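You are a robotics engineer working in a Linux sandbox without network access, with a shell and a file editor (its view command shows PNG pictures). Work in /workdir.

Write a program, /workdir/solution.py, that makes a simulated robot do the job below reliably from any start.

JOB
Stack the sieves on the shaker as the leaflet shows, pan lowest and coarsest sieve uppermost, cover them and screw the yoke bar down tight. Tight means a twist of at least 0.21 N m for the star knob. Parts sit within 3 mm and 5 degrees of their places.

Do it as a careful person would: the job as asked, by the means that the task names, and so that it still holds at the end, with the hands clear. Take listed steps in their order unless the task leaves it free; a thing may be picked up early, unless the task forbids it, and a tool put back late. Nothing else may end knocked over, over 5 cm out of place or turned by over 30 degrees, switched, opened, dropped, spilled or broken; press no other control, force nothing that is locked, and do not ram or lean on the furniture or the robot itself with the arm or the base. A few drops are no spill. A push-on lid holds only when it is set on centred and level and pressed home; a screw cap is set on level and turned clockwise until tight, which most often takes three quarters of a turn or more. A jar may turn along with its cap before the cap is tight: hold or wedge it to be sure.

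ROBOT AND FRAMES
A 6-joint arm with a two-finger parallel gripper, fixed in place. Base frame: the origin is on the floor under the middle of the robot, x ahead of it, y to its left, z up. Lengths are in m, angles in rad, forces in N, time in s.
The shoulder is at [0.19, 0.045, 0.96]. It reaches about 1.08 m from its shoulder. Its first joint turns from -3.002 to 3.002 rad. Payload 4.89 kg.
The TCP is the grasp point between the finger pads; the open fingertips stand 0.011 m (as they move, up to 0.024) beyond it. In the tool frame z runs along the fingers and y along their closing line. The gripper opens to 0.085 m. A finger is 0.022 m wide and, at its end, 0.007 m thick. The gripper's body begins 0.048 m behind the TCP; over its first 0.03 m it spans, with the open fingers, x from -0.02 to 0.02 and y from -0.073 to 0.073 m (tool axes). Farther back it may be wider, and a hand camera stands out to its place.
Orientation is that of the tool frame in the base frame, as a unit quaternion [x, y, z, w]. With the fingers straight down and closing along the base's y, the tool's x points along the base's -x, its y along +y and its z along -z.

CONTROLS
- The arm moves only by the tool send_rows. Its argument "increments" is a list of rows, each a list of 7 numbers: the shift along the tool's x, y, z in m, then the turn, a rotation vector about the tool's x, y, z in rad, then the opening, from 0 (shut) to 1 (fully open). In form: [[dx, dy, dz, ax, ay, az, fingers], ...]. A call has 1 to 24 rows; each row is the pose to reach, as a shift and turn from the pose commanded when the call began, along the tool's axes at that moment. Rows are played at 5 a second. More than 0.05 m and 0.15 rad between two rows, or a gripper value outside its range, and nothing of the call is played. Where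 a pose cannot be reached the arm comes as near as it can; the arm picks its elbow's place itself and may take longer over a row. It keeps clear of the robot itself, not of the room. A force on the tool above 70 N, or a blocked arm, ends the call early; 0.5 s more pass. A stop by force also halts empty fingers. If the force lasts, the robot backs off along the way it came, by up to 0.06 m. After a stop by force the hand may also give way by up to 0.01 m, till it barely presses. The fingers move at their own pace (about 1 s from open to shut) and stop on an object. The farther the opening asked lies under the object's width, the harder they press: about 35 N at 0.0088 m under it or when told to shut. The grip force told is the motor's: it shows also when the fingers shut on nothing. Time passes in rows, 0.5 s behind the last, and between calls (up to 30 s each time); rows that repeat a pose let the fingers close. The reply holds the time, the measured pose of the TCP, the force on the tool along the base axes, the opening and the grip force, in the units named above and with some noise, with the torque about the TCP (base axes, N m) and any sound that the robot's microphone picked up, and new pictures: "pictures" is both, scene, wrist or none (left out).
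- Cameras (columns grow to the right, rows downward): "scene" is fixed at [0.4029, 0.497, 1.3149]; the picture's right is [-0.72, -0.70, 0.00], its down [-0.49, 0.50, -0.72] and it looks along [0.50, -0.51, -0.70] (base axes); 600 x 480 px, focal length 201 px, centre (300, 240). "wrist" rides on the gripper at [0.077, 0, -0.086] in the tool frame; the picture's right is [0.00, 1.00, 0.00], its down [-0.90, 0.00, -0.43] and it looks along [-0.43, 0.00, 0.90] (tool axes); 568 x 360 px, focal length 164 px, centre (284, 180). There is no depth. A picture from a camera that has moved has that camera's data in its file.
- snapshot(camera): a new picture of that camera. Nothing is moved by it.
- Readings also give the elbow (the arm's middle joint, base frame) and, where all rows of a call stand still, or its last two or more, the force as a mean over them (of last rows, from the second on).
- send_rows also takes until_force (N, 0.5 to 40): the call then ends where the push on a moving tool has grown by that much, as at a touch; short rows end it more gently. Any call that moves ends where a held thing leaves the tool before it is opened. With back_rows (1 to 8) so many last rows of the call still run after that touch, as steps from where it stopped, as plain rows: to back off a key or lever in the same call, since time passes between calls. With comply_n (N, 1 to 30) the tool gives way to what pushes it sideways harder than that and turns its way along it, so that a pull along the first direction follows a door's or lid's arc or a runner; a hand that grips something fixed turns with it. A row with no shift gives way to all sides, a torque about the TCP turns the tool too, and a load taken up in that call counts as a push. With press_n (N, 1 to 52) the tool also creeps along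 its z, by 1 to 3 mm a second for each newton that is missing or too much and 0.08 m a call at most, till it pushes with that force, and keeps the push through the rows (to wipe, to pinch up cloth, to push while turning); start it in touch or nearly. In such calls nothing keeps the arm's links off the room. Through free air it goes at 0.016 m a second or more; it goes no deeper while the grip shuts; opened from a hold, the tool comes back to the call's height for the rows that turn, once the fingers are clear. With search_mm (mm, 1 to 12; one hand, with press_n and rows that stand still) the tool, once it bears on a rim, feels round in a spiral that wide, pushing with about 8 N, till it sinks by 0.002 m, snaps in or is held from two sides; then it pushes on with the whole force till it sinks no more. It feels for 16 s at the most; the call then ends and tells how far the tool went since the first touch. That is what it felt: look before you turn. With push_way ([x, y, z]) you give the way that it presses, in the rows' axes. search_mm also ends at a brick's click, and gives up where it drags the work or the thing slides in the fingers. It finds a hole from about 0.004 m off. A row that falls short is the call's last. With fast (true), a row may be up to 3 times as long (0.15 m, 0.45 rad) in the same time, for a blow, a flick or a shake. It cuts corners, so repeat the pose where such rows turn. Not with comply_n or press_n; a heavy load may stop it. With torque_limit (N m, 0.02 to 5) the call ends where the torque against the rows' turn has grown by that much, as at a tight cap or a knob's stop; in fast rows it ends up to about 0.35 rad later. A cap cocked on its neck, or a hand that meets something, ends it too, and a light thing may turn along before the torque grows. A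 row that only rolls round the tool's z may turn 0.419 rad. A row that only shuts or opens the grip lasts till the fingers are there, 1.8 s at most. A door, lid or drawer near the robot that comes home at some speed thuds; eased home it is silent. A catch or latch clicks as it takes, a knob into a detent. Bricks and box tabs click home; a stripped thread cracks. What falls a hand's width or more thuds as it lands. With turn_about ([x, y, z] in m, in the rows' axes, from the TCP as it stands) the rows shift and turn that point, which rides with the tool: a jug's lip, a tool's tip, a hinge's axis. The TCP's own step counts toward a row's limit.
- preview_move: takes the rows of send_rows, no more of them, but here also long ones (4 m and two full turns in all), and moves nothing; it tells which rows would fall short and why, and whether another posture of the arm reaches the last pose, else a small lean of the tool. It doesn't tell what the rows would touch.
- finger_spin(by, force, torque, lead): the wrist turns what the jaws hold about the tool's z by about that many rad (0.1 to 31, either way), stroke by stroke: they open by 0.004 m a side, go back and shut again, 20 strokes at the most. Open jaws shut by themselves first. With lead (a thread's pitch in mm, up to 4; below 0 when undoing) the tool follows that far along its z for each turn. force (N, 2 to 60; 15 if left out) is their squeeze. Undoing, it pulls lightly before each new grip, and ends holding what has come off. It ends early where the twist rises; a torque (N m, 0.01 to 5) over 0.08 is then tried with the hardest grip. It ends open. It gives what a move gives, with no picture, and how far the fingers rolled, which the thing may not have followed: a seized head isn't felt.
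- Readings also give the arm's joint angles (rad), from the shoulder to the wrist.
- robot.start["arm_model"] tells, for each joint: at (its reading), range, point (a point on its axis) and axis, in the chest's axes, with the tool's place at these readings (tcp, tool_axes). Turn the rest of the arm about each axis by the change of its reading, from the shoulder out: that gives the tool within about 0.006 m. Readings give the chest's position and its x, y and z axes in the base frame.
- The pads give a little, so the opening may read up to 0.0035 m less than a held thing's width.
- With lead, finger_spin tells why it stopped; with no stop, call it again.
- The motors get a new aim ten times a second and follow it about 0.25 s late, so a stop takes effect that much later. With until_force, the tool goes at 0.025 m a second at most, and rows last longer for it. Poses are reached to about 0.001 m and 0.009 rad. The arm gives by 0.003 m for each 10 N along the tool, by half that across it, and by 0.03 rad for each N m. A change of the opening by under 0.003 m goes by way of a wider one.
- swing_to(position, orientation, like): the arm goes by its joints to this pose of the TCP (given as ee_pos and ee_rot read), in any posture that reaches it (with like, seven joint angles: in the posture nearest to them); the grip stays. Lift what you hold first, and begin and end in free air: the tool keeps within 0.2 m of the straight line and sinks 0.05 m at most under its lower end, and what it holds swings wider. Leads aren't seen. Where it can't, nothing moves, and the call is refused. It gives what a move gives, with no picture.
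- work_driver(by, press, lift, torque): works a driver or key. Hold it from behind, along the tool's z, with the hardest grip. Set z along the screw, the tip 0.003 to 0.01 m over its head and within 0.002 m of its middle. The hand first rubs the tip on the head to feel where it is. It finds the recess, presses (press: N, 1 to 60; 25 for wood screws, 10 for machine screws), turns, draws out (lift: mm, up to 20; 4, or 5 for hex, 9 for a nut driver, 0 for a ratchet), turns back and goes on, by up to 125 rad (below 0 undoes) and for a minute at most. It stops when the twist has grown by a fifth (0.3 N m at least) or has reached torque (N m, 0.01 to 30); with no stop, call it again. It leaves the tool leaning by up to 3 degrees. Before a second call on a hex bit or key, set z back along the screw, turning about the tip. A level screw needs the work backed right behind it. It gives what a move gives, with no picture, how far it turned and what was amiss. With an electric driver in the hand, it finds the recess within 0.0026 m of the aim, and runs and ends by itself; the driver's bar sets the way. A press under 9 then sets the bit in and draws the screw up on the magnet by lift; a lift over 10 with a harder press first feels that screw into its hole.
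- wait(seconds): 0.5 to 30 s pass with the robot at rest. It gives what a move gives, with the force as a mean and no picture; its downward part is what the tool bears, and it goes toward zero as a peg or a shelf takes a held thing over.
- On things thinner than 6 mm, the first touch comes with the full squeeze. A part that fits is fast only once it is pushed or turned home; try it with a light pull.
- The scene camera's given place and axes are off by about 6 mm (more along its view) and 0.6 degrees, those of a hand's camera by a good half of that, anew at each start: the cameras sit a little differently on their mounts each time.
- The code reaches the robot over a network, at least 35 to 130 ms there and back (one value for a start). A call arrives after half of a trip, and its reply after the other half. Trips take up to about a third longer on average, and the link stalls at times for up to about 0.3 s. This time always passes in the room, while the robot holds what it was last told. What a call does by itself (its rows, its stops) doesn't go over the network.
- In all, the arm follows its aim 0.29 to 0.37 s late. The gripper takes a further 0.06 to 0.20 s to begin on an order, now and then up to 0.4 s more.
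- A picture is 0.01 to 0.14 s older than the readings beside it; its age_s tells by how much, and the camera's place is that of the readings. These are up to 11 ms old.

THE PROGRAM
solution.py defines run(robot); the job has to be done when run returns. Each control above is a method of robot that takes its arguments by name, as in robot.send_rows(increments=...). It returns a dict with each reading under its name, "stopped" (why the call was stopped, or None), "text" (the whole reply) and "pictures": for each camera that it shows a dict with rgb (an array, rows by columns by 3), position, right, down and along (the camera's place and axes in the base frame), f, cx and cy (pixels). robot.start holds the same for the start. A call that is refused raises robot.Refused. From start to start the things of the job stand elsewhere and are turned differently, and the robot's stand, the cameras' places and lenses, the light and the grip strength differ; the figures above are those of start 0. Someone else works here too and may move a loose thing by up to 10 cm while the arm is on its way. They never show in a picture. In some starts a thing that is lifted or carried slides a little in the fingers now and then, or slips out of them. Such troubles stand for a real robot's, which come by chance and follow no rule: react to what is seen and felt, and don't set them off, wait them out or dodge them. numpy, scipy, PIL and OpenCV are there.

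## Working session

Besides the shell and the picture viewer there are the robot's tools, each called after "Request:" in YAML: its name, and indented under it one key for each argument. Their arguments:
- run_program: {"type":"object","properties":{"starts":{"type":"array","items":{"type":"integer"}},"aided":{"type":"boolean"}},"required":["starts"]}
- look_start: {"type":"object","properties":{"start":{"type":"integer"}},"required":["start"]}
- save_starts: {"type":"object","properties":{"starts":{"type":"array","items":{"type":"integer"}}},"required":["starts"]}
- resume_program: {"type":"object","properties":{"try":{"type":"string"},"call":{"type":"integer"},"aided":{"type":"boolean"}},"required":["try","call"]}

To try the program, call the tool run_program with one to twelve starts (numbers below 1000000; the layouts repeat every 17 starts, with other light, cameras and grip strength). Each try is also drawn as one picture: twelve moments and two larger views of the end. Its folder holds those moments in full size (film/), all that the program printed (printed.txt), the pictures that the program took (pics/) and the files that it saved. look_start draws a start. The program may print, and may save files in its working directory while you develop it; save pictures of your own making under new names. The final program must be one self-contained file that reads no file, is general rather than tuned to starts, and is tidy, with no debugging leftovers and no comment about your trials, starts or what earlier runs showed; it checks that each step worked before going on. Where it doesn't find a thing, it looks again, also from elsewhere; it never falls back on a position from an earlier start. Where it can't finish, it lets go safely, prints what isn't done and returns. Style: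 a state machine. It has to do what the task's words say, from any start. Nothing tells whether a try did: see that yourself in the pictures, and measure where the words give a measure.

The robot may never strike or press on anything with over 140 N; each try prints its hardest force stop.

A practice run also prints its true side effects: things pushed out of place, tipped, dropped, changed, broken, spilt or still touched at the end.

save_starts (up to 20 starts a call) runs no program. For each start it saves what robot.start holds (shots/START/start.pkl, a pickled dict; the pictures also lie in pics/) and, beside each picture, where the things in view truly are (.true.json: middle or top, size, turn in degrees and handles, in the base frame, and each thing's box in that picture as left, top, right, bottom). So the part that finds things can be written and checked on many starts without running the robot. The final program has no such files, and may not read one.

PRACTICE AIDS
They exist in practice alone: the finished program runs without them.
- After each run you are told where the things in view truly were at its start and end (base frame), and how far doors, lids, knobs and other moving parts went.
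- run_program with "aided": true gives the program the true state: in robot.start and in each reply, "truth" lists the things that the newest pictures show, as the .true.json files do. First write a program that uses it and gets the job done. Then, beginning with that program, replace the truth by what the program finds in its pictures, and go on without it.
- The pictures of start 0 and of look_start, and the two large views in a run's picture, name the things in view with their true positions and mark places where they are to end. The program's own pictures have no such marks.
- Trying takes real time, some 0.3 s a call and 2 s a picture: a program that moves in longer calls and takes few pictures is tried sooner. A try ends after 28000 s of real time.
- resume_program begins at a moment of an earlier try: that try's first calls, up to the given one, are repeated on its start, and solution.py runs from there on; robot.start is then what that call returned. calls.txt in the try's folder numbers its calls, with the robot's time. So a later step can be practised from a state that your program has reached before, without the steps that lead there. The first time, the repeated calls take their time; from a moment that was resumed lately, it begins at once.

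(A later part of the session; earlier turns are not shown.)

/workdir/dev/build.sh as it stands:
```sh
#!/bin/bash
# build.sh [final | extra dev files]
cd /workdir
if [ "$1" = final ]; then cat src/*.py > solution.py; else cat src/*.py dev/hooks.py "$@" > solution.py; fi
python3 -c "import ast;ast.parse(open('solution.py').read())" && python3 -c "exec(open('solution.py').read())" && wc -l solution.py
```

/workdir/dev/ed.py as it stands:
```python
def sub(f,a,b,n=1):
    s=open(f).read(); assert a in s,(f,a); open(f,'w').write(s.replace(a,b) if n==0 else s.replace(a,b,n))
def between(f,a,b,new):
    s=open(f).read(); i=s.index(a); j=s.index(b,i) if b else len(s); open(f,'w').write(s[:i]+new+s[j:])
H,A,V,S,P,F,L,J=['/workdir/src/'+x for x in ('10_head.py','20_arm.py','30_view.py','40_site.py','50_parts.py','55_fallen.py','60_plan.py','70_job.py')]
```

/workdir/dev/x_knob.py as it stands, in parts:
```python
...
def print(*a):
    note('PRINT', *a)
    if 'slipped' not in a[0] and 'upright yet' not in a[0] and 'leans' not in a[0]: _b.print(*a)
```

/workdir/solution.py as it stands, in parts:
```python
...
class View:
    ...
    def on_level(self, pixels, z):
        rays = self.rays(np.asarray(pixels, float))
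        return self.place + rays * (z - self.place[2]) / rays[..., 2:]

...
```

```bash
cd /workdir && cat > dev/unused.py <<'EOF'
import ast,re,collections
src=open('/workdir/solution.py').read()
t=ast.parse(src)
words=collections.Counter(re.findall(r'[A-Za-z_][A-Za-z_0-9]*',src))
names=set()
for n in ast.walk(t):
    if isinstance(n,(ast.FunctionDef,ast.ClassDef)): names.add(n.name)
    elif isinstance(n,ast.Name) and isinstance(n.ctx,ast.Store): names.add(n.id)
    elif isinstance(n,ast.Attribute) and isinstance(n.ctx,ast.Store): names.add(n.attr)
    elif isinstance(n,(ast.Import,ast.ImportFrom)):
        for a in n.names: names.add((a.asname or a.name).split('.')[0])
    elif isinstance(n,ast.arg): names.add(n.arg)
print('once:',sorted(k for k in names if words[k]<2))
import builtins
loads={n.id for n in ast.walk(t) if isinstance(n,ast.Name) and isinstance(n.ctx,ast.Load)}
print('undefined:',sorted(k for k in loads if k not in names and not hasattr(builtins,k)))
L=src.split('\n')
for i,l in enumerate(L):
    if re.match(r'(class|def|@)',l) and i>2 and not (L[i-1].startswith('@') or (L[i-1]=='' and L[i-2]=='') or L[i-1].startswith('#')):
        print('spacing',i+1,l)
EOF
python3 dev/unused.py
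```

```text
once: ['adjust', 'approach', 'carry', 'choose', 'examine', 'finish', 'give_up', 'inspect', 'on_level', 'search', 'seat', 'set_down', 'survey', 'tighten']
undefined: []
spacing 265 def brassiness(rgb):
```

```bash
cd /workdir && sed -n 255,270p solution.py; grep -n "on_level" solution.py; tail -3 src/20_arm.py | cat -A | cut -c1-80; head -5 src/30_view.py | cat -A | cut -c1-80
```

```text
        self.absorb(self.robot.wait(seconds=seconds))

    def spin(self, **options):
        self.absorb(self.robot.finger_spin(**options))
        self.fingers = min(1.0, self.opening / FULL_OPENING)
        self.aim_at_measured()

    def picture(self):
        return self.robot.snapshot(camera="wrist")["pictures"]["wrist"]

def brassiness(rgb):
    red, green, blue = np.moveaxis(rgb, -1, 0)
    return (np.minimum(red, 1.25 * green) - blue) / (red + green + blue + 0.15)


def tealness(rgb):
327:    def on_level(self, pixels, z):
    def picture(self):$
        return self.robot.snapshot(camera="wrist")["pictures"]["wrist"]$
$
def brassiness(rgb):$
    red, green, blue = np.moveaxis(rgb, -1, 0)$
    return (np.minimum(red, 1.25 * green) - blue) / (red + green + blue + 0.15)$
$
$
```

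```bash
cd /workdir && cat src/70_job.py
```

```text
class State(Enum):
    SURVEY = auto()
    ADJUST = auto()
    CHOOSE = auto()
    SEARCH = auto()
    EXAMINE = auto()
    APPROACH = auto()
    GRASP = auto()
    SET_DOWN = auto()
    CARRY = auto()
    SEAT = auto()
    SCREW = auto()
    INSPECT = auto()
    TIGHTEN = auto()
    GIVE_UP = auto()
    FINISH = auto()


class Stuck(Exception):
    """The job cannot go on."""


@dataclass
class Step:
    """A part to be fitted: the height of its foot when seated, and how far it sinks after it could first touch."""
    name: str
    shape: Shape
    seat_z: float
    sink: float
    side: int = 0
    setbacks: int = 0
    examined: list = field(default_factory=list)

    def times_examined(self, place):
        """How often the part has been looked for in vain near a place."""
        return sum(np.linalg.norm(place - other) < 0.02 for other in self.examined)


def leaflet_steps():
    steps = [Step(name, SIEVE, PLATE_Z + i * SIEVE_PITCH, SKIRT) for i, name in enumerate(SIEVE_NAMES)]
    steps.append(Step("cover", COVER, PLATE_Z + 5 * SIEVE_PITCH, SKIRT))
    yoke_z = steps[-1].seat_z + COVER.height
    steps.append(Step("yoke bar", YOKE, yoke_z, ROD_TOP - yoke_z))
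    return steps + [Step("star knob", KNOB, ROD_TOP - 0.004, 0.004, side) for side in (1, -1)]


class Job:
    """The state machine. Each state has the method of its name, which returns the next state."""

    MAX_SETBACKS = 14

    def __init__(self, robot):
        self.robot = robot
        self.arm = Arm(robot)
        self.camera = Camera()
        self.steps = leaflet_steps()
        self.site = None
        self.suspects = []
        self.part = None
        self.grip = None
        self.grip_quality = 0.0

    def run(self, state=State.SURVEY):
        while state is not None:
            try:
                state = getattr(self, state.name.lower())()
            except Exception as trouble:
                print(f"Cannot go on: {trouble}")
                state = {State.GIVE_UP: State.FINISH, State.FINISH: None}.get(state, State.GIVE_UP)

    @property
    def step(self):
        return self.steps[0]

    def setback(self, trouble, state):
        """Note that the present step has gone wrong, and go on with the given state if it may be tried again."""
        print(f"{self.step.name}: {trouble}")
        self.step.setbacks += 1
        if self.step.setbacks > self.MAX_SETBACKS:
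            raise Stuck(trouble)
        return state

    # Moving and looking.

    def travel(self, goal):
        """Go to a tool pose by a clear way, with whatever is held; False if there is none or the arm was stopped."""
        arm = self.arm
        spheres = hand_spheres(max(arm.opening, arm.fingers * FULL_OPENING))
        if self.grip is not None:
            spheres = np.vstack([spheres, part_spheres(self.part.shape, self.grip)])
        way = self.site.route(arm.pose, goal, spheres, self.grip is not None, [self.part])
        if way is None:
            return False
        arrived = arm.follow(*way)
        self.heed_contact()
        return arrived

    def heed_contact(self):
        """Where a link of the arm has met something, keep the links farther off from now on."""
        if "blocked" in (self.arm.stopped or ""):
            self.site.link_radius = min(self.site.link_radius + 0.01, 0.08)

    def rise(self):
        arm = self.arm
        if arm.place[2] < TRAVEL_Z - 0.005:
            axes = hand_down(yaw_and_lean(arm.axes)[0])
            place = arm.kinematics.within_reach(at_height(arm.place, TRAVEL_Z), axes)
            if not (self.site and self.travel((place, axes))):
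                arm.move(arm.kinematics.within_reach(at_height(arm.place, TRAVEL_Z), arm.axes))

    def look(self):
        return View(self.arm.picture(), self.camera, self.arm.place, self.arm.axes, self.arm.opening)

    def look_from_above(self, place, yaw, pitch=0.0):
        """A view from over everything on the bench."""
        axes = hand_down(yaw) @ rotation([0.0, pitch, 0.0])
        self.arm.move(self.arm.kinematics.within_reach(place, axes), axes, rest=2)
        return self.look()

    def look_along_bench(self, shaker, back=-0.10, turn=0.0):
        yaw = shaker.front + turn
        return [self.look_from_above(shaker.point(across, back, TRAVEL_Z) - 0.077 * unit(yaw), yaw)
                for across in (0.4, 0.2, -0.2, -0.4)]

    def look_round_shaker(self, shaker, turn=0.0):
        over = at_height(shaker.centre, TRAVEL_Z)
        middle = self.arm.kinematics.middle_yaw(over, hand_down(0.0)) + turn
        return [self.look_from_above(over - 0.04 * unit(middle + yaw), middle + yaw, pitch)
                for yaw, pitch in np.radians([(150, 0), (90, -15), (30, 15), (-30, -20), (-90, 15), (-150, 0)])]

    def look_round(self, place, height, count):
        """Close views of a place from evenly spread sides, with the open hand over it."""
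        self.arm.fingers, views = 1.0, []
        for pose in self.site.viewpoints(place, height, count):
            if self.travel(pose):
                self.arm.rest()
                views.append(self.look())
        return views

    # Finding parts.

    def missing(self):
        """Whether fewer parts of the present kind are known than are still needed."""
        shape = self.step.shape
        return sum(part.shape is shape for part in self.site.loose) < sum(step.shape is shape for step in self.steps)

    def take_stock(self, views):
        """Replace the list of loose parts by those that the views show standing on the bench."""
        site = self.site
        grid = Grid(site.shaker.centre, 0.64, 0.002)
        perched = [part.middle for part in site.loose if part.place[2] > PLATE_Z]
        mosaic = Mosaic(views, grid, site.solids())
        wanted = [step.shape for step in self.steps]
        covers = mosaic.find(COVER, wanted.count(COVER), 0.35)
        sieves = [sieve for sieve in mosaic.find(SIEVE, 8, 0.2)
                  if all(np.linalg.norm(sieve.place - cover.place) > 0.06 for cover in covers)]
        names = [step.name for step in self.steps if step.shape is SIEVE]
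        likeness = [sieve_likeness(views, sieve.pose)[len(SIEVE_NAMES) - len(names):] + sieve.score for sieve in sieves]
        site.loose = covers + mosaic.find(YOKE, wanted.count(YOKE), 0.55) + mosaic.find(KNOB, wanted.count(KNOB), 0.5)
        for i, j in zip(*linear_sum_assignment(np.reshape(likeness, (len(sieves), len(names))), maximize=True)):
            sieves[i].name = names[j]
            site.loose.append(sieves[i])
        suspects = site.unexplained(views, grid, self.step.shape) + perched if self.missing() else []
        self.suspects = sorted(suspects, key=self.step.times_examined)[:3]

    def look_closely(self):
        """Find the present part standing near where it was last seen; else note where it may lie toppled."""
        site, part, shape, view = self.site, self.part, self.part.shape, self.look()
        grid = Grid(part.place, 0.14 + shape.length / 2 + shape.radius, 0.0015)
        others = [other for other in site.loose if other is not part]
        candidates = Mosaic([view], grid, site.solids()).find(shape, 4, 0.15)
        for found in sorted(candidates, key=lambda found: np.linalg.norm(found.place - part.place)):
            if all(np.linalg.norm(found.place - other.place) > 0.015 for other in others):
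                if fit_level([view], found).score > 0.55 and right_way_up(view, found):
                    part.place, part.axes = found.pose
                    return True
        site.loose = others
        self.suspects = site.unexplained([view], grid, shape)[:2]
        return False

    def locate(self, place):
        """Find a part of the present kind that lies in any attitude near a place; None if there is none."""
        shape = self.step.shape
        views = self.look_round(place, 0.055 + 1.2 * shape.radius, 3)
        if not views:
            return None
        if shape is YOKE:
            part = locate_bar(views, place, self.site.shaker.axes)
        else:
            part = come_to_rest(Finder(views, self.site.solids(place[2])).locate(shape, place))
        return part if part.score > 0.4 else None

    # The part in the hand.

    def still_held(self):
        return abs(self.arm.opening - self.part.shape.width) < 0.003

    def held_pose(self):
        return compose((self.arm.place, self.arm.axes), self.grip)

    def check_grip(self):
        """See how the part lies in the hand now; False if it cannot be made out."""
        view, shape = self.look(), self.part.shape
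        pose, quality = fit_in_hand(view, shape, self.held_pose(), pivoting=False)
        if quality < 0.75 * self.grip_quality:
            pose, quality = max((pose, quality), fit_in_hand(view, shape, self.held_pose(), pivoting=True),
                                key=lambda fit: fit[1])
        if quality < 0.6 * self.grip_quality:
            return False
        self.grip = between_pads(shape, compose(inverse((self.arm.place, self.arm.axes)), pose))
        return True

    def let_go(self):
        """Open the fingers and draw them up clear of the part."""
        self.grip = None
        self.arm.set_opening(self.part.shape.approach_width)
        self.arm.shift(UP * HOVER, rest=2)

    def lost(self):
        """After a part has left the hand: it is to be looked for where it fell, which may be its own place."""
        place, axes = self.held_pose()
        self.part.stand_under(place, axes)
        self.grip = None
        self.arm.rest(1.0)
        self.arm.shift(UP * 0.03)
        over_shaker = self.site.shaker.covers(place)
        return self.setback("it slipped out of the fingers", State.INSPECT if over_shaker else State.APPROACH)

    def put_on_bench(self):
        """Bring the held part down on a free place; False if it does not get there."""
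        arm = self.arm
        tool = self.site.set_down_pose(self.part, self.grip, arm.axes)
        if tool is None or not self.travel(raised(tool, CARRY_HEIGHT)):
            return False
        arm.feel(-UP * (CARRY_HEIGHT + 0.01), 3.0, 0.0025)
        self.heed_contact()
        return self.still_held() and arm.place[2] < tool[0][2] + 0.02

    # Fitting the part.

    def seat_place(self):
        """Where the foot of the present part is to go."""
        return self.site.shaker.rod(self.step.side, self.step.seat_z)

    def plan_seat(self, near=None):
        """The tool pose that seats the part as it lies in the hand; None if it lies too badly.

        The hand is turned as near as can be to the given axes, or else so that it can come in low from the front.
        """
        site, shape, axis = self.site, self.part.shape, self.grip[1][:, 2]
        if axis[2] > -np.cos(MOST_PIVOT) or abs(axis[1]) > 0.04:
            return None
        yaws = (0.0, np.pi) if shape.length else np.radians(np.arange(0, 360, 5))
        poses = [compose((self.seat_place(), rotation(UP * (site.shaker.yaw + yaw))), inverse(self.grip))
                 for yaw in yaws]
        if near is None:
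            costs = 3.0 * (site.entry_room([raised(pose, self.step.sink + SEAT_HOVER) for pose in poses]) < 0.015)
        else:
            costs = [turning_cost(axes, near) for _, axes in poses]
        return best_of(site.ranked(poses, costs, shape.approach_width, [self.part, *site.fitted]))

    def push_home(self):
        """Lower the part until it bears, and let it find its way in; True if it has gone in."""
        arm, step = self.arm, self.step
        arm.feel(-UP * (step.sink + 0.012), 2.5, 0.0012 if step.sink < 0.02 else 0.002)
        for attempt in range(6):
            if not self.still_held() or (arm.press(4.0) < 0.0007 and attempt > 0):
                break
        if not self.still_held():
            return False
        if step.shape is KNOB:
            return self.held_pose()[0][2] < ROD_TOP + 0.002 and self.caught_on_rod()
        return self.held_pose()[0][2] < step.seat_z + 0.0025

    def caught_on_rod(self):
        """Whether the held knob resists a light push to either side."""
        arm = self.arm
        arm.shift(UP * 0.0006)
        middle, closing = arm.aim, arm.aim_axes[:, 1]
        caught = all(arm.feel(middle + side * 0.0025 * closing - arm.aim, 5.0, 0.0005) for side in (1, -1))
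        if caught:
            arm.move(middle)
            arm.press(4.0, rows=8)
        return caught

    def run_down(self):
        """Turn the knob between the fingers until it is tight; False if it never gets tight."""
        for _ in range(4):
            self.arm.spin(by=20.0, force=15.0, torque=TWIST, lead=THREAD_PITCH)
            if self.arm.stopped:
                return "twist" in self.arm.stopped
        return False

    # The states.

    def survey(self):
        """Find the shaker, calibrate the camera on the scene, and find the leaflet and the parts."""
        base = self.arm.kinematics.base
        for side, turn in ((0.0, 0.0), (0.3, 0.15), (-0.3, -0.15), (0.0, 0.25)):
            overview = self.look_from_above(at_height(base + [0.46, side, 0.0], BENCH_Z + 0.46), np.pi + side)
            shaker = spot_shaker(overview, base)
            if shaker is None:
                continue
            views = [overview, *self.look_along_bench(shaker, turn=turn), *self.look_round_shaker(shaker, turn)]
            self.camera.grey = bench_grey(views, shaker)
            for view in views:
                view.refresh()
            matches = match_features(views)
            shaker, quality = calibrate(views, matches, shaker)
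            leaflet = find_leaflet(matches, shaker) if matches else None
            if quality > 0.35 and leaflet:
                self.site = Site(self.arm.kinematics, shaker, leaflet)
                self.take_stock(views)
                return State.ADJUST
        raise Stuck("the shaker and its leaflet were not found")

    def adjust(self):
        """Correct the camera's place on its mount by close views of a sieve from two opposite sides."""
        site = self.site
        sieves = sorted((part for part in site.loose if part.shape is SIEVE), key=lambda sieve: (
            -site.view_room(sieve.place, 0.068, 2).max(), abs(self.arm.kinematics.radius(sieve.place) - 0.65)))
        for sieve in sieves[:3]:
            views = self.look_round(sieve.place, 0.068, 2)
            if len(views) == 2 and correct_mount(views, sieve):
                break
        return State.CHOOSE

    def choose(self):
        """Pick out the part for the next step."""
        self.part = None
        if not self.steps:
            return State.TIGHTEN
        if self.suspects:
            return State.EXAMINE
        step = self.step
        parts = [part for part in self.site.loose if part.shape is step.shape and part.name in ("", step.name)]
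        if not parts:
            return self.setback("not seen", State.SEARCH)
        self.part = max(parts, key=lambda part: self.site.shaker.axes[:, 0] @ part.place * step.side)
        return State.APPROACH

    def search(self):
        """Look over the bench anew, each time from other places."""
        self.part = None
        self.rise()
        self.arm.set_opening(FULL_OPENING)
        shaker, count = self.site.shaker, self.step.setbacks
        views = self.look_along_bench(shaker, (-0.12, 0.02, -0.2)[count % 3], (0.5, -0.5)[count % 2])
        self.take_stock(views + self.look_round_shaker(shaker)[::2])
        return State.CHOOSE

    def examine(self):
        """Look from three sides at the places where the part may lie toppled."""
        site = self.site
        self.part = None
        while self.suspects:
            place = self.suspects.pop(0)
            part = self.locate(place)
            if part and all(other.distance(part.middle) > 0.005 for other in site.loose + site.fitted):
                part.name = self.step.name if part.shape is SIEVE else ""
                site.loose = [other for other in site.loose if not part.name or other.name != part.name] + [part]
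                self.part, self.suspects = part, []
                return State.APPROACH
            self.step.examined.append(place)
        return self.setback("it is not where it was", State.SEARCH)

    def approach(self):
        """Hover over the part and look at it, until it is found where the hand expects it."""
        part = self.part
        for _ in range(4):
            grasp, expected = self.site.grasp_pose(part), part.place
            if grasp is None:
                return self.setback("there is no room to take hold of it", State.SEARCH)
            self.arm.fingers = part.shape.approach_width / FULL_OPENING
            if not self.travel(backed(grasp, HOVER)):
                return self.setback("the way to it is blocked", State.SEARCH)
            if not part.standing:
                return State.GRASP
            self.arm.rest()
            if not self.look_closely():
                return State.EXAMINE
            if np.linalg.norm(part.place - expected) < 0.012:
                return State.GRASP
        return self.setback("it is not seen at one place", State.SEARCH)

    def grasp(self):
        """Take hold of the part, see how it lies in the hand, and lift it."""
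        arm, part, shape, standing = self.arm, self.part, self.part.shape, self.part.standing
        grasp = self.site.grasp_pose(part, near=arm.axes)
        if grasp is None or not arm.move(*backed(grasp, 0.035)):
            self.heed_contact()
            return self.setback("the hand cannot get over it", State.SEARCH)
        if arm.feel(grasp[0] - arm.aim, 6.0, 0.004):
            self.heed_contact()
            if standing or np.linalg.norm(arm.place - grasp[0]) > 0.005:
                arm.move(*backed(grasp, HOVER))
                return self.retake("the hand met something")
            arm.shift(UP * 0.0015)
        arm.set_opening(0.0)
        view = self.look()
        if not self.still_held() or (standing and fit_level([view], part).score < 0.4):
            self.let_go()
            return self.retake("the fingers did not get hold of it")
        if shape is SIEVE and standing:
            likeness = sieve_likeness([view], part.pose)
            if likeness.max() > 0.4 and SIEVE_NAMES[np.argmax(likeness)] != part.name:
                self.let_go()
                return self.setback("this is another sieve", State.SEARCH)
        self.grip, self.grip_quality = compose(inverse((arm.place, arm.axes)), part.pose), part.score
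        if standing:
            self.grip = between_pads(shape, self.grip)
        elif arm.feel(UP * 0.015, 10.0, 0.003) and self.still_held():
            self.let_go()
            return self.retake("it is caught")
        arm.move(arm.kinematics.within_reach(grasp[0] + UP * CARRY_HEIGHT, arm.aim_axes), step=0.02)
        if not self.still_held():
            return self.lost()
        return State.CARRY if standing else State.SET_DOWN

    def retake(self, trouble):
        """Look at the part again before the next try at it."""
        if self.part.standing:
            return self.setback(trouble, State.APPROACH)
        self.doubt()
        return self.setback(trouble, State.EXAMINE)

    def doubt(self):
        """Take the present part off the list, and note its place as one to be examined."""
        self.site.loose.remove(self.part)
        self.suspects = [self.part.middle]

    def set_down(self):
        """Put the part on the bench, as upright as the grip allows, to take it again with a better grip."""
        part = self.part
        if not self.put_on_bench():
            return self.setback("it does not get to the bench", State.SET_DOWN) if self.still_held() else self.lost()
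        part.place, part.axes = self.held_pose()
        self.let_go()
        if part.tilt > 0.3:
            self.doubt()
            return self.setback("it is not upright yet", State.EXAMINE)
        part.stand_under(*part.pose)
        return State.APPROACH

    def carry(self):
        """Bring the part over its place."""
        tool = self.plan_seat()
        if tool is None:
            return self.setback("the hand leans too much to fit it", State.SET_DOWN)
        arrived = self.travel(raised(tool, self.step.sink + SEAT_HOVER))
        if not self.still_held():
            return self.lost()
        return State.SEAT if arrived else self.setback("the way to the shaker is blocked", State.SET_DOWN)

    def seat(self):
        """Put the part in its place; where it lands on an edge, lift it and try close by."""
        arm, step = self.arm, self.step
        nudges = [np.zeros(3)] * 2 + [step.shape.funnel * unit(a) for a in np.radians([0, 180, 90, 270])]
        for nudge in nudges:
            tool = self.plan_seat(arm.axes) if self.check_grip() else None
            if tool is None:
                return self.setback("it lies badly in the fingers", State.SET_DOWN)
            arm.move(tool[0] + tool[1] @ nudge + UP * (step.sink + 0.005), tool[1])
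            if self.still_held() and self.push_home():
                if step.shape is KNOB:
                    return State.SCREW
                self.let_go()
                return State.INSPECT
            if self.still_held():
                arm.move(at_height(arm.aim, tool[0][2] + step.sink + 0.010), step=0.01)
            if not self.still_held():
                return self.lost()
        return self.setback("it does not go into its place", State.SET_DOWN)

    def screw(self):
        """Start the knob on its thread, take it at the proper height and run it down its rod."""
        arm, depth = self.arm, self.grip[0][2]
        self.grip = None
        arm.spin(by=5.0, force=15.0, lead=THREAD_PITCH)
        arm.shift(UP * (SPIN_HEIGHT - depth))
        tight = self.run_down()
        self.let_go()
        return State.INSPECT if tight else self.setback("it did not get tight", State.SEARCH)

    def inspect(self):
        """See that the part sits where it belongs."""
        part, site, place = self.part, self.site, self.seat_place()
        if part.shape is KNOB:
            place[2] = site.fitted[6].place[2] + YOKE.height

        def sits(views):
            part.place, part.axes = place, site.shaker.axes
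            return views and fit_level(views, part, 0.004).score > 0.45 and np.linalg.norm(part.place - place) < 0.003

        if not sits([self.look()]) and not sits(self.look_round(place, 0.09, 3)):
            self.doubt()
            return self.setback("it does not sit in its place", State.EXAMINE)
        site.loose.remove(part)
        site.fitted.append(part)
        self.steps.pop(0)
        return State.CHOOSE

    def tighten(self):
        """Try the first knob again, which the second may have eased."""
        arm = self.arm
        self.part = self.site.fitted[-2]
        grasp = self.site.grasp_pose(self.part, GOOD_HOLD)
        if grasp is None or not self.travel(raised(grasp, HOVER)):
            raise Stuck("the first star knob cannot be reached")
        tight = not arm.feel(at_height(grasp[0], self.part.place[2] + SPIN_HEIGHT) - arm.aim, 6.0, 0.004)
        tight = tight and self.run_down()
        self.let_go()
        if not tight:
            raise Stuck("the first star knob does not get tight")
        return State.FINISH

    def give_up(self):
        """Tell what is not done, and put down what is held."""
        print("Not done:", ", ".join(f"fit the {step.name}" for step in self.steps) or "the last try of the knobs")
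        if self.grip is not None:
            if self.still_held() and not self.put_on_bench() and self.still_held():
                self.arm.feel(at_height(self.arm.aim, BENCH_Z) - self.arm.aim, 4.0, 0.004)
            self.let_go()
        return State.FINISH

    def finish(self):
        """Take the hand clear."""
        self.part = self.grip = None
        self.rise()
        return None


def run(robot):
    Job(robot).run()
```

```bash
cd /workdir && python3 - <<'EOF'
exec(open('/workdir/dev/ed.py').read())
s=open(V).read()
open(V,'w').write('\n'+s)
EOF
sed -n 55,75p src/30_view.py; grep -n "on_level" dev/*.py | head; grep -n -B12 -A8 "trials = np.stack" src/*.py
```

```text
        place, axes = (self.place, self.axes) if mount is None else self.pose(mount)
        local = (points - place) @ axes
        return self.centre + self.focal * local[..., :2] / np.maximum(local[..., 2:], 1e-3)

    def rays(self, pixels, mount=None):
        axes = self.axes if mount is None else self.pose(mount)[1]
        flat = (pixels - self.centre) / self.focal
        return np.concatenate([flat, np.ones_like(flat[..., :1])], axis=-1) @ axes.T

    def on_level(self, pixels, z):
        rays = self.rays(np.asarray(pixels, float))
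        return self.place + rays * (z - self.place[2]) / rays[..., 2:]

    def blank_out(self, mask, corners):
        """Clear the pixels of a mask that a convex solid covers."""
        depth = (corners - self.place) @ self.axes[:, 2] - 0.005
        crossings = [corners[i] + (corners[j] - corners[i]) * depth[i] / (depth[i] - depth[j])
                     for i in np.flatnonzero(depth > 0) for j in np.flatnonzero(depth <= 0)]
        if np.any(depth > 0):
            pixels = self.project(np.vstack([corners[depth > 0], *crossings]))
            cv2.fillConvexPoly(mask, cv2.convexHull(pixels.round().astype(np.int32)), 0)
src/50_parts.py-226-    return np.concatenate(support)
src/50_parts.py-227-
src/50_parts.py-228-
src/50_parts.py-229-def fit_pose(views, shape, pose, freedoms, pivot=None):
src/50_parts.py-230-    """Move a pose so that the shape's edges match the views.
src/50_parts.py-231-
src/50_parts.py-232-    Each freedom is a twist, the farthest that the pose may have moved that way, and the number of steps in
src/50_parts.py-233-    which it is searched to either side. Returns the pose and the share of the edges that bear it out.
src/50_parts.py-234-    """
src/50_parts.py-235-    pivot = pose[0] if pivot is None else pivot
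src/50_parts.py-236-    twists = np.array([twist for twist, _ in freedoms])
src/50_parts.py-237-    outlines = [shape.outline.seen_from(view, pose) for view in views]
src/50_parts.py:238:    trials = np.stack(np.meshgrid(*[np.arange(-steps, steps + 1) / max(steps, 1) for _, steps in freedoms]), axis=-1)
src/50_parts.py-239-    trials = trials.reshape(-1, len(freedoms))
src/50_parts.py-240-    support = sum(edge_support(view, outline, pose, *moved(pose, trials @ twists, pivot))
src/50_parts.py-241-                  for view, outline in zip(views, outlines))
src/50_parts.py-242-    amounts = trials[np.argmax(support * (1 - 0.03 * np.sum(trials ** 2, axis=1)))]
src/50_parts.py-243-
src/50_parts.py-244-    def misfit(candidate):
src/50_parts.py-245-        place, axes = moved(pose, candidate @ twists, pivot)
src/50_parts.py-246-        return np.concatenate([np.sum((view.project(place + points @ axes.T) - pixels) * normals, axis=1)
```

```bash
cd /workdir && python3 - <<'EOF'
exec(open('/workdir/dev/ed.py').read())
sub(V,'''    def on_level(self, pixels, z):
        rays = self.rays(np.asarray(pixels, float))
        return self.place + rays * (z - self.place[2]) / rays[..., 2:]

''','')
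s=open(P).read().replace('trials','guesses'); open(P,'w').write(s)
EOF
dev/build.sh final; python3 dev/unused.py; awk 'length>120' solution.py; grep -c "\.rays(" solution.py; md5sum solution.py
```

```text
1914 solution.py
once: ['adjust', 'approach', 'carry', 'choose', 'examine', 'finish', 'give_up', 'inspect', 'search', 'seat', 'set_down', 'survey', 'tighten']
undefined: []
2
fdb6a386c9305b1ec756994eddbfab51  solution.py
```

Request:
run_program:
  starts: [100,101,102,103,104,105,106,107,108,109,110,111]

```text
start 100: the program ran to its end; ended at 883 s after 243 calls; force stops 0; side effects: none; picture: runs/029_start100/film.png
truly, at the start (base frame, m): catch pan middle [0.808, 0.075, 0.757], turned 65.0 degrees; dust sieve middle [0.412, 0.308, 0.757], turned -147.0 degrees; sand sieve middle [0.493, 0.042, 0.757], turned 82.0 degrees; grit sieve middle [0.486, 0.544, 0.757], turned -173.0 degrees; gravel sieve middle [0.665, -0.078, 0.757], turned -138.0 degrees; sieve cover middle [0.346, 0.143, 0.755], turned -12.0 degrees; yoke bar middle [0.864, -0.032, 0.748], turned -117.0 degrees; star knob middle [0.4, 0.425, 0.749], turned 174.0 degrees; star knob middle [0.652, 0.333, 0.749], turned -77.0 degrees
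truly, at the end (base frame, m): catch pan middle [0.599, 0.176, 0.81], turned -142.0 degrees; dust sieve middle [0.6, 0.176, 0.835], turned -53.0 degrees; sand sieve middle [0.599, 0.176, 0.86], turned -164.0 degrees; grit sieve middle [0.6, 0.176, 0.885], turned 87.0 degrees; gravel sieve middle [0.6, 0.176, 0.91], turned -154.0 degrees; sieve cover middle [0.601, 0.176, 0.934], turned -32.0 degrees; yoke bar middle [0.599, 0.177, 0.958], turned 135.0 degrees; star knob middle [0.556, 0.219, 0.975], turned 123.0 degrees; star knob middle [0.643, 0.132, 0.975], turned -38.0 degrees; leaflet middle [0.863, 0.368, 0.873], turned -36.0 degrees
star knob: the hand leans too much to fit it

start 101: the program ran to its end; ended at 886 s after 239 calls; force stops 0; side effects: none; picture: runs/029_start101/film.png
truly, at the start (base frame, m): catch pan middle [0.393, -0.583, 0.757], turned 178.0 degrees; dust sieve middle [0.535, -0.072, 0.757], turned -90.0 degrees; sand sieve middle [0.661, -0.492, 0.757], turned 29.0 degrees; grit sieve middle [0.425, 0.121, 0.757], turned -114.0 degrees; gravel sieve middle [0.368, -0.417, 0.757], turned -21.0 degrees; sieve cover middle [0.389, -0.234, 0.755], turned 131.0 degrees; yoke bar middle [0.506, -0.595, 0.748], turned -70.0 degrees; star knob middle [0.686, 0.014, 0.749], turned -122.0 degrees; star knob middle [0.692, -0.274, 0.749], turned 81.0 degrees
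truly, at the end (base frame, m): catch pan middle [0.548, -0.3, 0.81], turned -67.0 degrees; dust sieve middle [0.548, -0.3, 0.835], turned 9.0 degrees; sand sieve middle [0.548, -0.3, 0.86], turned 163.0 degrees; grit sieve middle [0.548, -0.299, 0.885], turned 140.0 degrees; gravel sieve middle [0.548, -0.3, 0.91], turned -57.0 degrees; sieve cover middle [0.547, -0.3, 0.934], turned 116.0 degrees; yoke bar middle [0.547, -0.299, 0.958], turned -90.0 degrees; star knob middle [0.548, -0.238, 0.975], turned -173.0 degrees; star knob middle [0.548, -0.362, 0.975], turned 138.0 degrees; leaflet middle [0.867, -0.399, 0.873], turned -89.0 degrees
star knob: the hand leans too much to fit it

start 102: the program ran to its end; ended at 990 s after 301 calls; force stops 0; side effects: none; picture: runs/029_start102/film.png
truly, at the start (base frame, m): catch pan middle [1.007, -0.261, 0.757], turned -133.0 degrees; dust sieve middle [0.507, 0.256, 0.757], turned -138.0 degrees; sand sieve middle [0.621, -0.176, 0.757], turned -120.0 degrees; grit sieve middle [0.572, 0.361, 0.757], turned -166.0 degrees; gravel sieve middle [0.869, -0.379, 0.757], turned -61.0 degrees; sieve cover middle [0.539, -0.06, 0.755], turned -42.0 degrees; yoke bar middle [0.796, -0.15, 0.748], turned 73.0 degrees; star knob middle [0.471, 0.165, 0.749], turned -11.0 degrees; star knob middle [0.357, 0.161, 0.749], turned 127.0 degrees
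truly, at the end (base frame, m): catch pan middle [0.67, 0.034, 0.81], turned 10.0 degrees; dust sieve middle [0.67, 0.034, 0.835], turned -33.0 degrees; sand sieve middle [0.67, 0.033, 0.86], turned 8.0 degrees; grit sieve middle [0.67, 0.033, 0.885], turned 102.0 degrees; gravel sieve middle [0.671, 0.033, 0.91], turned -103.0 degrees; sieve cover middle [0.67, 0.034, 0.934], turned -53.0 degrees; yoke bar middle [0.671, 0.034, 0.958], turned 135.0 degrees; star knob middle [0.714, -0.01, 0.975], turned -44.0 degrees; star knob middle [0.626, 0.078, 0.975], turned 86.0 degrees; leaflet middle [0.887, 0.128, 0.873], turned -45.0 degrees
pan: the fingers did not get hold of it
pan: there is no room to take hold of it
pan: the hand leans too much to fit it

start 103: the program ran to its end; ended at 910 s after 260 calls; force stops 0; side effects: none; picture: runs/029_start103/film.png
truly, at the start (base frame, m): catch pan middle [0.85, -0.13, 0.757], turned -96.0 degrees; dust sieve middle [0.473, 0.332, 0.757], turned -41.0 degrees; sand sieve middle [0.945, 0.036, 0.757], turned 54.0 degrees; grit sieve middle [0.304, 0.262, 0.757], turned -104.0 degrees; gravel sieve middle [0.581, 0.021, 0.757], turned -52.0 degrees; sieve cover middle [0.426, 0.204, 0.755], turned -121.0 degrees; yoke bar middle [0.744, 0.044, 0.748], turned 40.0 degrees; star knob middle [0.345, 0.357, 0.749], turned 25.0 degrees; star knob middle [0.38, 0.525, 0.749], turned -45.0 degrees
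truly, at the end (base frame, m): catch pan middle [0.635, 0.21, 0.81], turned 41.0 degrees; dust sieve middle [0.635, 0.21, 0.835], turned 54.0 degrees; sand sieve middle [0.635, 0.21, 0.86], turned 168.0 degrees; grit sieve middle [0.634, 0.211, 0.885], turned 170.0 degrees; gravel sieve middle [0.635, 0.211, 0.91], turned -95.0 degrees; sieve cover middle [0.635, 0.211, 0.934], turned -151.0 degrees; yoke bar middle [0.634, 0.211, 0.958], turned -44.0 degrees; star knob middle [0.679, 0.167, 0.975], turned -31.0 degrees; star knob middle [0.591, 0.255, 0.975], turned -116.0 degrees; leaflet middle [0.736, 0.39, 0.873], turned -32.0 degrees
pan: it slipped out of the fingers
gravel sieve: it slipped out of the fingers
star knob: it slipped out of the fingers

start 104: the program ran to its end; ended at 878 s after 237 calls; force stops 0; side effects: none; picture: runs/029_start104/film.png
truly, at the start (base frame, m): catch pan middle [0.743, -0.264, 0.757], turned -56.0 degrees; dust sieve middle [0.622, 0.295, 0.757], turned 105.0 degrees; sand sieve middle [0.865, -0.049, 0.757], turned 39.0 degrees; grit sieve middle [0.398, 0.374, 0.757], turned -59.0 degrees; gravel sieve middle [0.682, -0.139, 0.757], turned -133.0 degrees; sieve cover middle [0.535, -0.063, 0.755], turned 25.0 degrees; yoke bar middle [0.952, -0.156, 0.748], turned -124.0 degrees; star knob middle [0.526, 0.201, 0.749], turned 24.0 degrees; star knob middle [0.484, 0.292, 0.749], turned -5.0 degrees
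truly, at the end (base frame, m): catch pan middle [0.635, 0.069, 0.81], turned 94.0 degrees; dust sieve middle [0.635, 0.069, 0.835], turned -126.0 degrees; sand sieve middle [0.635, 0.068, 0.86], turned 173.0 degrees; grit sieve middle [0.634, 0.069, 0.885], turned -158.0 degrees; gravel sieve middle [0.634, 0.069, 0.91], turned -151.0 degrees; sieve cover middle [0.635, 0.069, 0.934], turned 25.0 degrees; yoke bar middle [0.635, 0.069, 0.958], turned 135.0 degrees; star knob middle [0.679, 0.025, 0.975], turned 20.0 degrees; star knob middle [0.591, 0.113, 0.975], turned -41.0 degrees; leaflet middle [0.857, 0.311, 0.873], turned -47.0 degrees

start 105: the program ran to its end; ended at 925 s after 272 calls; force stops 0; side effects: none; picture: runs/029_start105/film.png
truly, at the start (base frame, m): catch pan middle [0.887, -0.302, 0.757], turned 2.0 degrees; dust sieve middle [0.354, 0.224, 0.757], turned 50.0 degrees; sand sieve middle [0.772, -0.112, 0.757], turned 170.0 degrees; grit sieve middle [0.416, 0.346, 0.757], turned 110.0 degrees; gravel sieve middle [0.606, -0.042, 0.757], turned 67.0 degrees; sieve cover middle [0.471, 0.073, 0.755], turned 62.0 degrees; yoke bar middle [0.817, 0.151, 0.748], turned -51.0 degrees; star knob middle [0.591, 0.321, 0.749], turned -80.0 degrees; star knob middle [0.514, 0.381, 0.749], turned -108.0 degrees
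truly, at the end (base frame, m): catch pan middle [0.671, 0.105, 0.81], turned 131.0 degrees; dust sieve middle [0.671, 0.106, 0.835], turned 151.0 degrees; sand sieve middle [0.671, 0.105, 0.86], turned -48.0 degrees; grit sieve middle [0.671, 0.105, 0.885], turned 19.0 degrees; gravel sieve middle [0.671, 0.105, 0.91], turned 2.0 degrees; sieve cover middle [0.67, 0.104, 0.934], turned 57.0 degrees; yoke bar middle [0.671, 0.104, 0.958], turned -45.0 degrees; star knob middle [0.714, 0.061, 0.975], turned -131.0 degrees; star knob middle [0.626, 0.148, 0.975], turned -161.0 degrees; leaflet middle [0.893, 0.322, 0.873], turned -43.0 degrees
cover: it slipped out of the fingers
yoke bar: the hand leans too much to fit it
star knob: the hand leans too much to fit it

start 106: the program ran to its end; ended at 851 s after 244 calls; force stops 0; side effects: none; picture: runs/029_start106/film.png
truly, at the start (base frame, m): catch pan middle [1.031, -0.079, 0.757], turned -95.0 degrees; dust sieve middle [0.528, 0.287, 0.757], turned 158.0 degrees; sand sieve middle [0.547, -0.018, 0.757], turned 96.0 degrees; grit sieve middle [0.309, 0.259, 0.757], turned -156.0 degrees; gravel sieve middle [0.689, -0.085, 0.757], turned 112.0 degrees; sieve cover middle [0.421, 0.124, 0.755], turned 6.0 degrees; yoke bar middle [0.854, -0.082, 0.748], turned 47.0 degrees; star knob middle [0.422, 0.46, 0.749], turned 80.0 degrees; star knob middle [0.397, 0.398, 0.749], turned -26.0 degrees
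truly, at the end (base frame, m): catch pan middle [0.634, 0.14, 0.81], turned 42.0 degrees; dust sieve middle [0.634, 0.14, 0.835], turned -100.0 degrees; sand sieve middle [0.634, 0.139, 0.86], turned -155.0 degrees; grit sieve middle [0.634, 0.139, 0.885], turned 114.0 degrees; gravel sieve middle [0.634, 0.139, 0.91], turned 96.0 degrees; sieve cover middle [0.635, 0.139, 0.934], turned -14.0 degrees; yoke bar middle [0.634, 0.139, 0.958], turned -45.0 degrees; star knob middle [0.591, 0.184, 0.975], turned 26.0 degrees; star knob middle [0.679, 0.096, 0.975], turned -75.0 degrees; leaflet middle [0.877, 0.257, 0.873], turned -54.0 degrees
pan: the hand leans too much to fit it

start 107: the program ran to its end; ended at 2664 s after 1013 calls; force stops 0; side effects: shaker nut on the floor; picture: runs/029_start107/film.png
truly, at the start (base frame, m): catch pan middle [0.566, -0.085, 0.757], turned 139.0 degrees; dust sieve middle [0.219, 0.315, 0.757], turned -146.0 degrees; sand sieve middle [0.718, 0.103, 0.757], turned 54.0 degrees; grit sieve middle [0.353, 0.114, 0.757], turned 5.0 degrees; gravel sieve middle [0.456, -0.003, 0.757], turned 52.0 degrees; sieve cover middle [0.338, 0.442, 0.755], turned -32.0 degrees; yoke bar middle [0.796, -0.093, 0.748], turned -72.0 degrees; star knob middle [0.526, 0.346, 0.749], turned 76.0 degrees; star knob middle [0.472, 0.457, 0.749], turned -124.0 degrees
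truly, at the end (base frame, m): catch pan middle [0.529, 0.175, 0.81], turned -81.0 degrees; dust sieve middle [0.53, 0.175, 0.835], turned -71.0 degrees; sand sieve middle [0.53, 0.176, 0.86], turned -116.0 degrees; grit sieve middle [0.529, 0.175, 0.885], turned -55.0 degrees; gravel sieve middle [0.53, 0.176, 0.91], turned 11.0 degrees; sieve cover middle [0.53, 0.176, 0.934], turned -132.0 degrees; yoke bar middle [0.529, 0.175, 0.958], turned -45.0 degrees; star knob middle [0.573, 0.132, 0.975], turned -169.0 degrees; leaflet middle [0.804, 0.377, 0.873], turned -33.0 degrees
grit sieve: it slipped out of the fingers
cover: it slipped out of the fingers
yoke bar: it slipped out of the fingers
star knob: the hand leans too much to fit it
star knob: it slipped out of the fingers
star knob: it does not sit in its place
star knob: it is not where it was
star knob: it is not upright yet
star knob: it slipped out of the fingers
star knob: it is not where it was
star knob: it is not where it was
star knob: it is not where it was
star knob: it is not where it was
star knob: it is not where it was
star knob: it is not where it was
star knob: it is not where it was
star knob: it is not where it was
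star knob: it is not where it was
star knob: it is not where it was
star knob: it is not where it was
star knob: it is not where it was
star knob: it is not where it was
Cannot go on: it is not where it was
Not done: fit the star knob

start 108: the program ran to its end; ended at 879 s after 237 calls; force stops 0; side effects: none; picture: runs/029_start108/film.png
truly, at the start (base frame, m): catch pan middle [0.802, -0.16, 0.757], turned 93.0 degrees; dust sieve middle [0.381, 0.296, 0.757], turned -27.0 degrees; sand sieve middle [0.738, -0.027, 0.757], turned 59.0 degrees; grit sieve middle [0.219, 0.341, 0.757], turned -24.0 degrees; gravel sieve middle [0.509, -0.04, 0.757], turned 75.0 degrees; sieve cover middle [0.321, 0.519, 0.755], turned -47.0 degrees; yoke bar middle [0.866, 0.032, 0.748], turned -37.0 degrees; star knob middle [0.266, 0.186, 0.749], turned 10.0 degrees; star knob middle [0.359, 0.085, 0.749], turned -69.0 degrees
truly, at the end (base frame, m): catch pan middle [0.564, 0.14, 0.81], turned -128.0 degrees; dust sieve middle [0.564, 0.14, 0.835], turned 63.0 degrees; sand sieve middle [0.565, 0.141, 0.86], turned -151.0 degrees; grit sieve middle [0.564, 0.14, 0.885], turned -136.0 degrees; gravel sieve middle [0.563, 0.14, 0.91], turned 24.0 degrees; sieve cover middle [0.564, 0.14, 0.934], turned -117.0 degrees; yoke bar middle [0.564, 0.139, 0.958], turned -45.0 degrees; star knob middle [0.52, 0.184, 0.975], turned -15.0 degrees; star knob middle [0.608, 0.096, 0.975], turned -95.0 degrees; leaflet middle [0.82, 0.363, 0.873], turned -53.0 degrees

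start 109: the program ran to its end; ended at 912 s after 280 calls; force stops 0; side effects: none; picture: runs/029_start109/film.png
truly, at the start (base frame, m): catch pan middle [0.848, -0.201, 0.757], turned 41.0 degrees; dust sieve middle [0.507, 0.343, 0.757], turned -42.0 degrees; sand sieve middle [0.863, -0.018, 0.757], turned 47.0 degrees; grit sieve middle [0.33, 0.271, 0.757], turned -53.0 degrees; gravel sieve middle [0.744, -0.095, 0.757], turned 100.0 degrees; sieve cover middle [0.47, 0.212, 0.755], turned -54.0 degrees; yoke bar middle [1.0, -0.094, 0.748], turned -142.0 degrees; star knob middle [0.562, 0.148, 0.749], turned 29.0 degrees; star knob middle [0.411, 0.424, 0.749], turned -90.0 degrees
truly, at the end (base frame, m): catch pan middle [0.705, 0.14, 0.81], turned -180.0 degrees; dust sieve middle [0.706, 0.14, 0.835], turned 55.0 degrees; sand sieve middle [0.706, 0.139, 0.86], turned -142.0 degrees; grit sieve middle [0.706, 0.139, 0.885], turned -146.0 degrees; gravel sieve middle [0.705, 0.14, 0.91], turned 85.0 degrees; sieve cover middle [0.705, 0.14, 0.934], turned -83.0 degrees; yoke bar middle [0.705, 0.141, 0.958], turned 134.0 degrees; star knob middle [0.75, 0.096, 0.975], turned -11.0 degrees; star knob middle [0.662, 0.184, 0.975], turned -147.0 degrees; leaflet middle [0.834, 0.445, 0.873], turned -45.0 degrees
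sand sieve: it slipped out of the fingers
grit sieve: it slipped out of the fingers
yoke bar: the hand leans too much to fit it
yoke bar: it slipped out of the fingers

start 110: the program ran to its end; ended at 924 s after 243 calls; force stops 0; side effects: none; picture: runs/029_start110/film.png
truly, at the start (base frame, m): catch pan middle [0.601, -0.056, 0.757], turned 32.0 degrees; dust sieve middle [0.509, 0.36, 0.757], turned 8.0 degrees; sand sieve middle [0.802, 0.047, 0.757], turned 95.0 degrees; grit sieve middle [0.209, 0.335, 0.757], turned -42.0 degrees; gravel sieve middle [0.951, -0.027, 0.757], turned 22.0 degrees; sieve cover middle [0.334, 0.269, 0.755], turned 116.0 degrees; yoke bar middle [0.805, -0.17, 0.748], turned -61.0 degrees; star knob middle [0.518, 0.026, 0.749], turned -57.0 degrees; star knob middle [0.395, 0.453, 0.749], turned -5.0 degrees
truly, at the end (base frame, m): catch pan middle [0.565, 0.14, 0.81], turned -169.0 degrees; dust sieve middle [0.564, 0.14, 0.835], turned 114.0 degrees; sand sieve middle [0.565, 0.14, 0.86], turned -140.0 degrees; grit sieve middle [0.565, 0.14, 0.885], turned -152.0 degrees; gravel sieve middle [0.565, 0.14, 0.91], turned -39.0 degrees; sieve cover middle [0.565, 0.14, 0.934], turned 76.0 degrees; yoke bar middle [0.564, 0.139, 0.958], turned -45.0 degrees; star knob middle [0.608, 0.096, 0.975], turned -145.0 degrees; star knob middle [0.52, 0.184, 0.975], turned -60.0 degrees; leaflet middle [0.83, 0.356, 0.873], turned -39.0 degrees

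start 111: the program ran to its end; ended at 988 s after 299 calls; force stops 0; side effects: none; picture: runs/029_start111/film.png
truly, at the start (base frame, m): catch pan middle [0.574, 0.06, 0.757], turned 34.0 degrees; dust sieve middle [0.481, 0.43, 0.757], turned 60.0 degrees; sand sieve middle [0.764, 0.009, 0.757], turned 96.0 degrees; grit sieve middle [0.369, 0.558, 0.757], turned -111.0 degrees; gravel sieve middle [0.858, -0.117, 0.757], turned -68.0 degrees; sieve cover middle [0.387, 0.284, 0.755], turned -162.0 degrees; yoke bar middle [1.001, 0.045, 0.748], turned -93.0 degrees; star knob middle [0.589, 0.406, 0.749], turned 42.0 degrees; star knob middle [0.281, 0.326, 0.749], turned -152.0 degrees
truly, at the end (base frame, m): catch pan middle [0.599, 0.246, 0.81], turned 127.0 degrees; dust sieve middle [0.599, 0.246, 0.835], turned 118.0 degrees; sand sieve middle [0.599, 0.246, 0.86], turned -138.0 degrees; grit sieve middle [0.599, 0.246, 0.885], turned 139.0 degrees; gravel sieve middle [0.599, 0.247, 0.91], turned -88.0 degrees; sieve cover middle [0.599, 0.247, 0.934], turned 158.0 degrees; yoke bar middle [0.599, 0.246, 0.958], turned 135.0 degrees; star knob middle [0.643, 0.202, 0.975], turned 57.0 degrees; star knob middle [0.556, 0.29, 0.975], turned 161.0 degrees; leaflet middle [0.844, 0.356, 0.873], turned -49.0 degrees
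sand sieve: it slipped out of the fingers
yoke bar: the hand leans too much to fit it
yoke bar: it slipped out of the fingers
star knob: the hand leans too much to fit it
```

View /workdir/runs/029_start107/film.png

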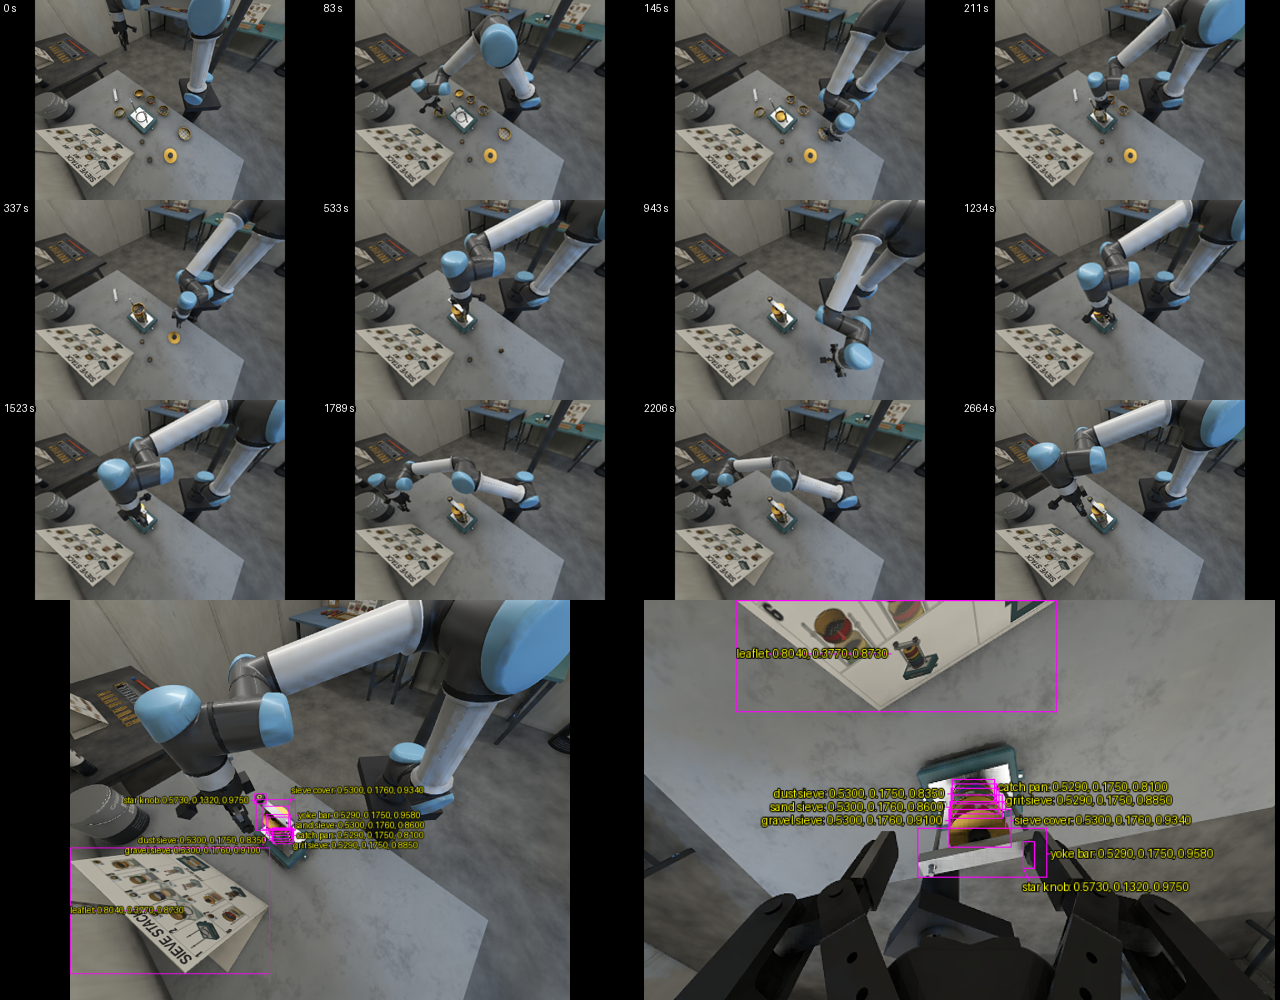

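```bash
cd /workdir; mkdir -p keep && cp solution.py keep/solution_029.py && cp -r src keep/src_029; ls runs/029_start107 runs/029_start107/pics | head -30; ls runs/029_start107/pics | wc -l; sed -n 225,340p runs/029_start107/calls.txt | cut -c1-200
```

```text
runs/029_start107:
calls.txt
film
film.png
pics
printed.txt
solution.py

runs/029_start107/pics:
000_scene.json
000_scene.png
000_wrist.json
000_wrist.png
002_wrist.json
002_wrist.png
005_wrist.json
005_wrist.png
007_wrist.json
007_wrist.png
010_wrist.json
010_wrist.png
012_wrist.json
012_wrist.png
015_wrist.json
015_wrist.png
017_wrist.json
017_wrist.png
020_wrist.json
020_wrist.png
022_wrist.json
634
225 513.0 s send_rows
226 517.5 s send_rows
227 518.6 s wait
228 518.8 s snapshot
229 520.6 s send_rows
230 523.4 s send_rows
231 525.4 s send_rows
232 525.5 s snapshot
233 527.7 s send_rows
234 533.0 s send_rows
235 533.7 s send_rows
236 535.4 s wait
237 536.6 s send_rows
238 536.7 s snapshot
239 540.5 s send_rows
240 541.7 s wait
241 541.8 s snapshot
242 546.8 s send_rows
243 547.9 s wait
244 548.1 s snapshot
245 553.2 s send_rows
246 554.3 s wait
247 554.4 s snapshot
248 559.6 s send_rows
249 563.5 s send_rows
250 564.6 s wait
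251 564.7 s snapshot
252 569.7 s send_rows
253 570.9 s wait
254 571.0 s snapshot
255 576.0 s send_rows
256 577.1 s wait
257 577.2 s snapshot
258 580.3 s send_rows
259 585.5 s send_rows
260 589.5 s send_rows
261 589.6 s snapshot
262 592.7 s send_rows
263 592.8 s snapshot
264 596.8 s send_rows
265 596.9 s snapshot
266 599.8 s send_rows
267 599.9 s snapshot
268 603.9 s send_rows
269 604.0 s snapshot
270 607.6 s send_rows
271 607.7 s snapshot
272 611.3 s send_rows
273 611.5 s snapshot
274 615.3 s send_rows
275 615.4 s snapshot
276 619.2 s send_rows
277 619.3 s snapshot
278 623.0 s send_rows
279 623.1 s snapshot
280 642.2 s send_rows
281 647.4 s send_rows
282 648.9 s send_rows
283 650.0 s wait
284 650.1 s snapshot
285 652.0 s send_rows
286 654.8 s send_rows
287 657.0 s send_rows
288 657.1 s snapshot
289 659.3 s send_rows
290 664.6 s send_rows
291 670.0 s send_rows
292 670.2 s snapshot
293 671.4 s send_rows
294 673.9 s send_rows
295 677.1 s send_rows
296 680.4 s send_rows
297 681.6 s send_rows
298 683.4 s send_rows
299 685.5 s send_rows
300 686.8 s send_rows
301 689.2 s send_rows
302 709.8 s finger_spin
303 711.0 s send_rows
304 779.5 s finger_spin
305 847.0 s finger_spin
306 871.8 s finger_spin
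307 873.4 s send_rows
308 875.0 s send_rows
309 875.1 s snapshot
310 880.4 s send_rows
311 883.6 s send_rows
312 884.7 s wait
313 884.8 s snapshot
314 891.4 s send_rows
315 892.5 s wait
316 892.7 s snapshot
317 897.7 s send_rows
318 898.8 s wait
319 898.9 s snapshot
320 903.9 s send_rows
321 905.0 s wait
322 905.2 s snapshot
323 912.4 s send_rows
324 913.7 s send_rows
325 916.5 s send_rows
326 918.5 s send_rows
327 918.6 s snapshot
328 920.7 s send_rows
329 922.9 s send_rows
330 927.3 s send_rows
331 932.5 s send_rows
332 934.1 s send_rows
333 936.0 s send_rows
334 937.6 s send_rows
335 942.8 s send_rows
336 943.9 s wait
337 944.0 s snapshot
338 949.0 s send_rows
339 950.1 s wait
340 950.3 s snapshot
```

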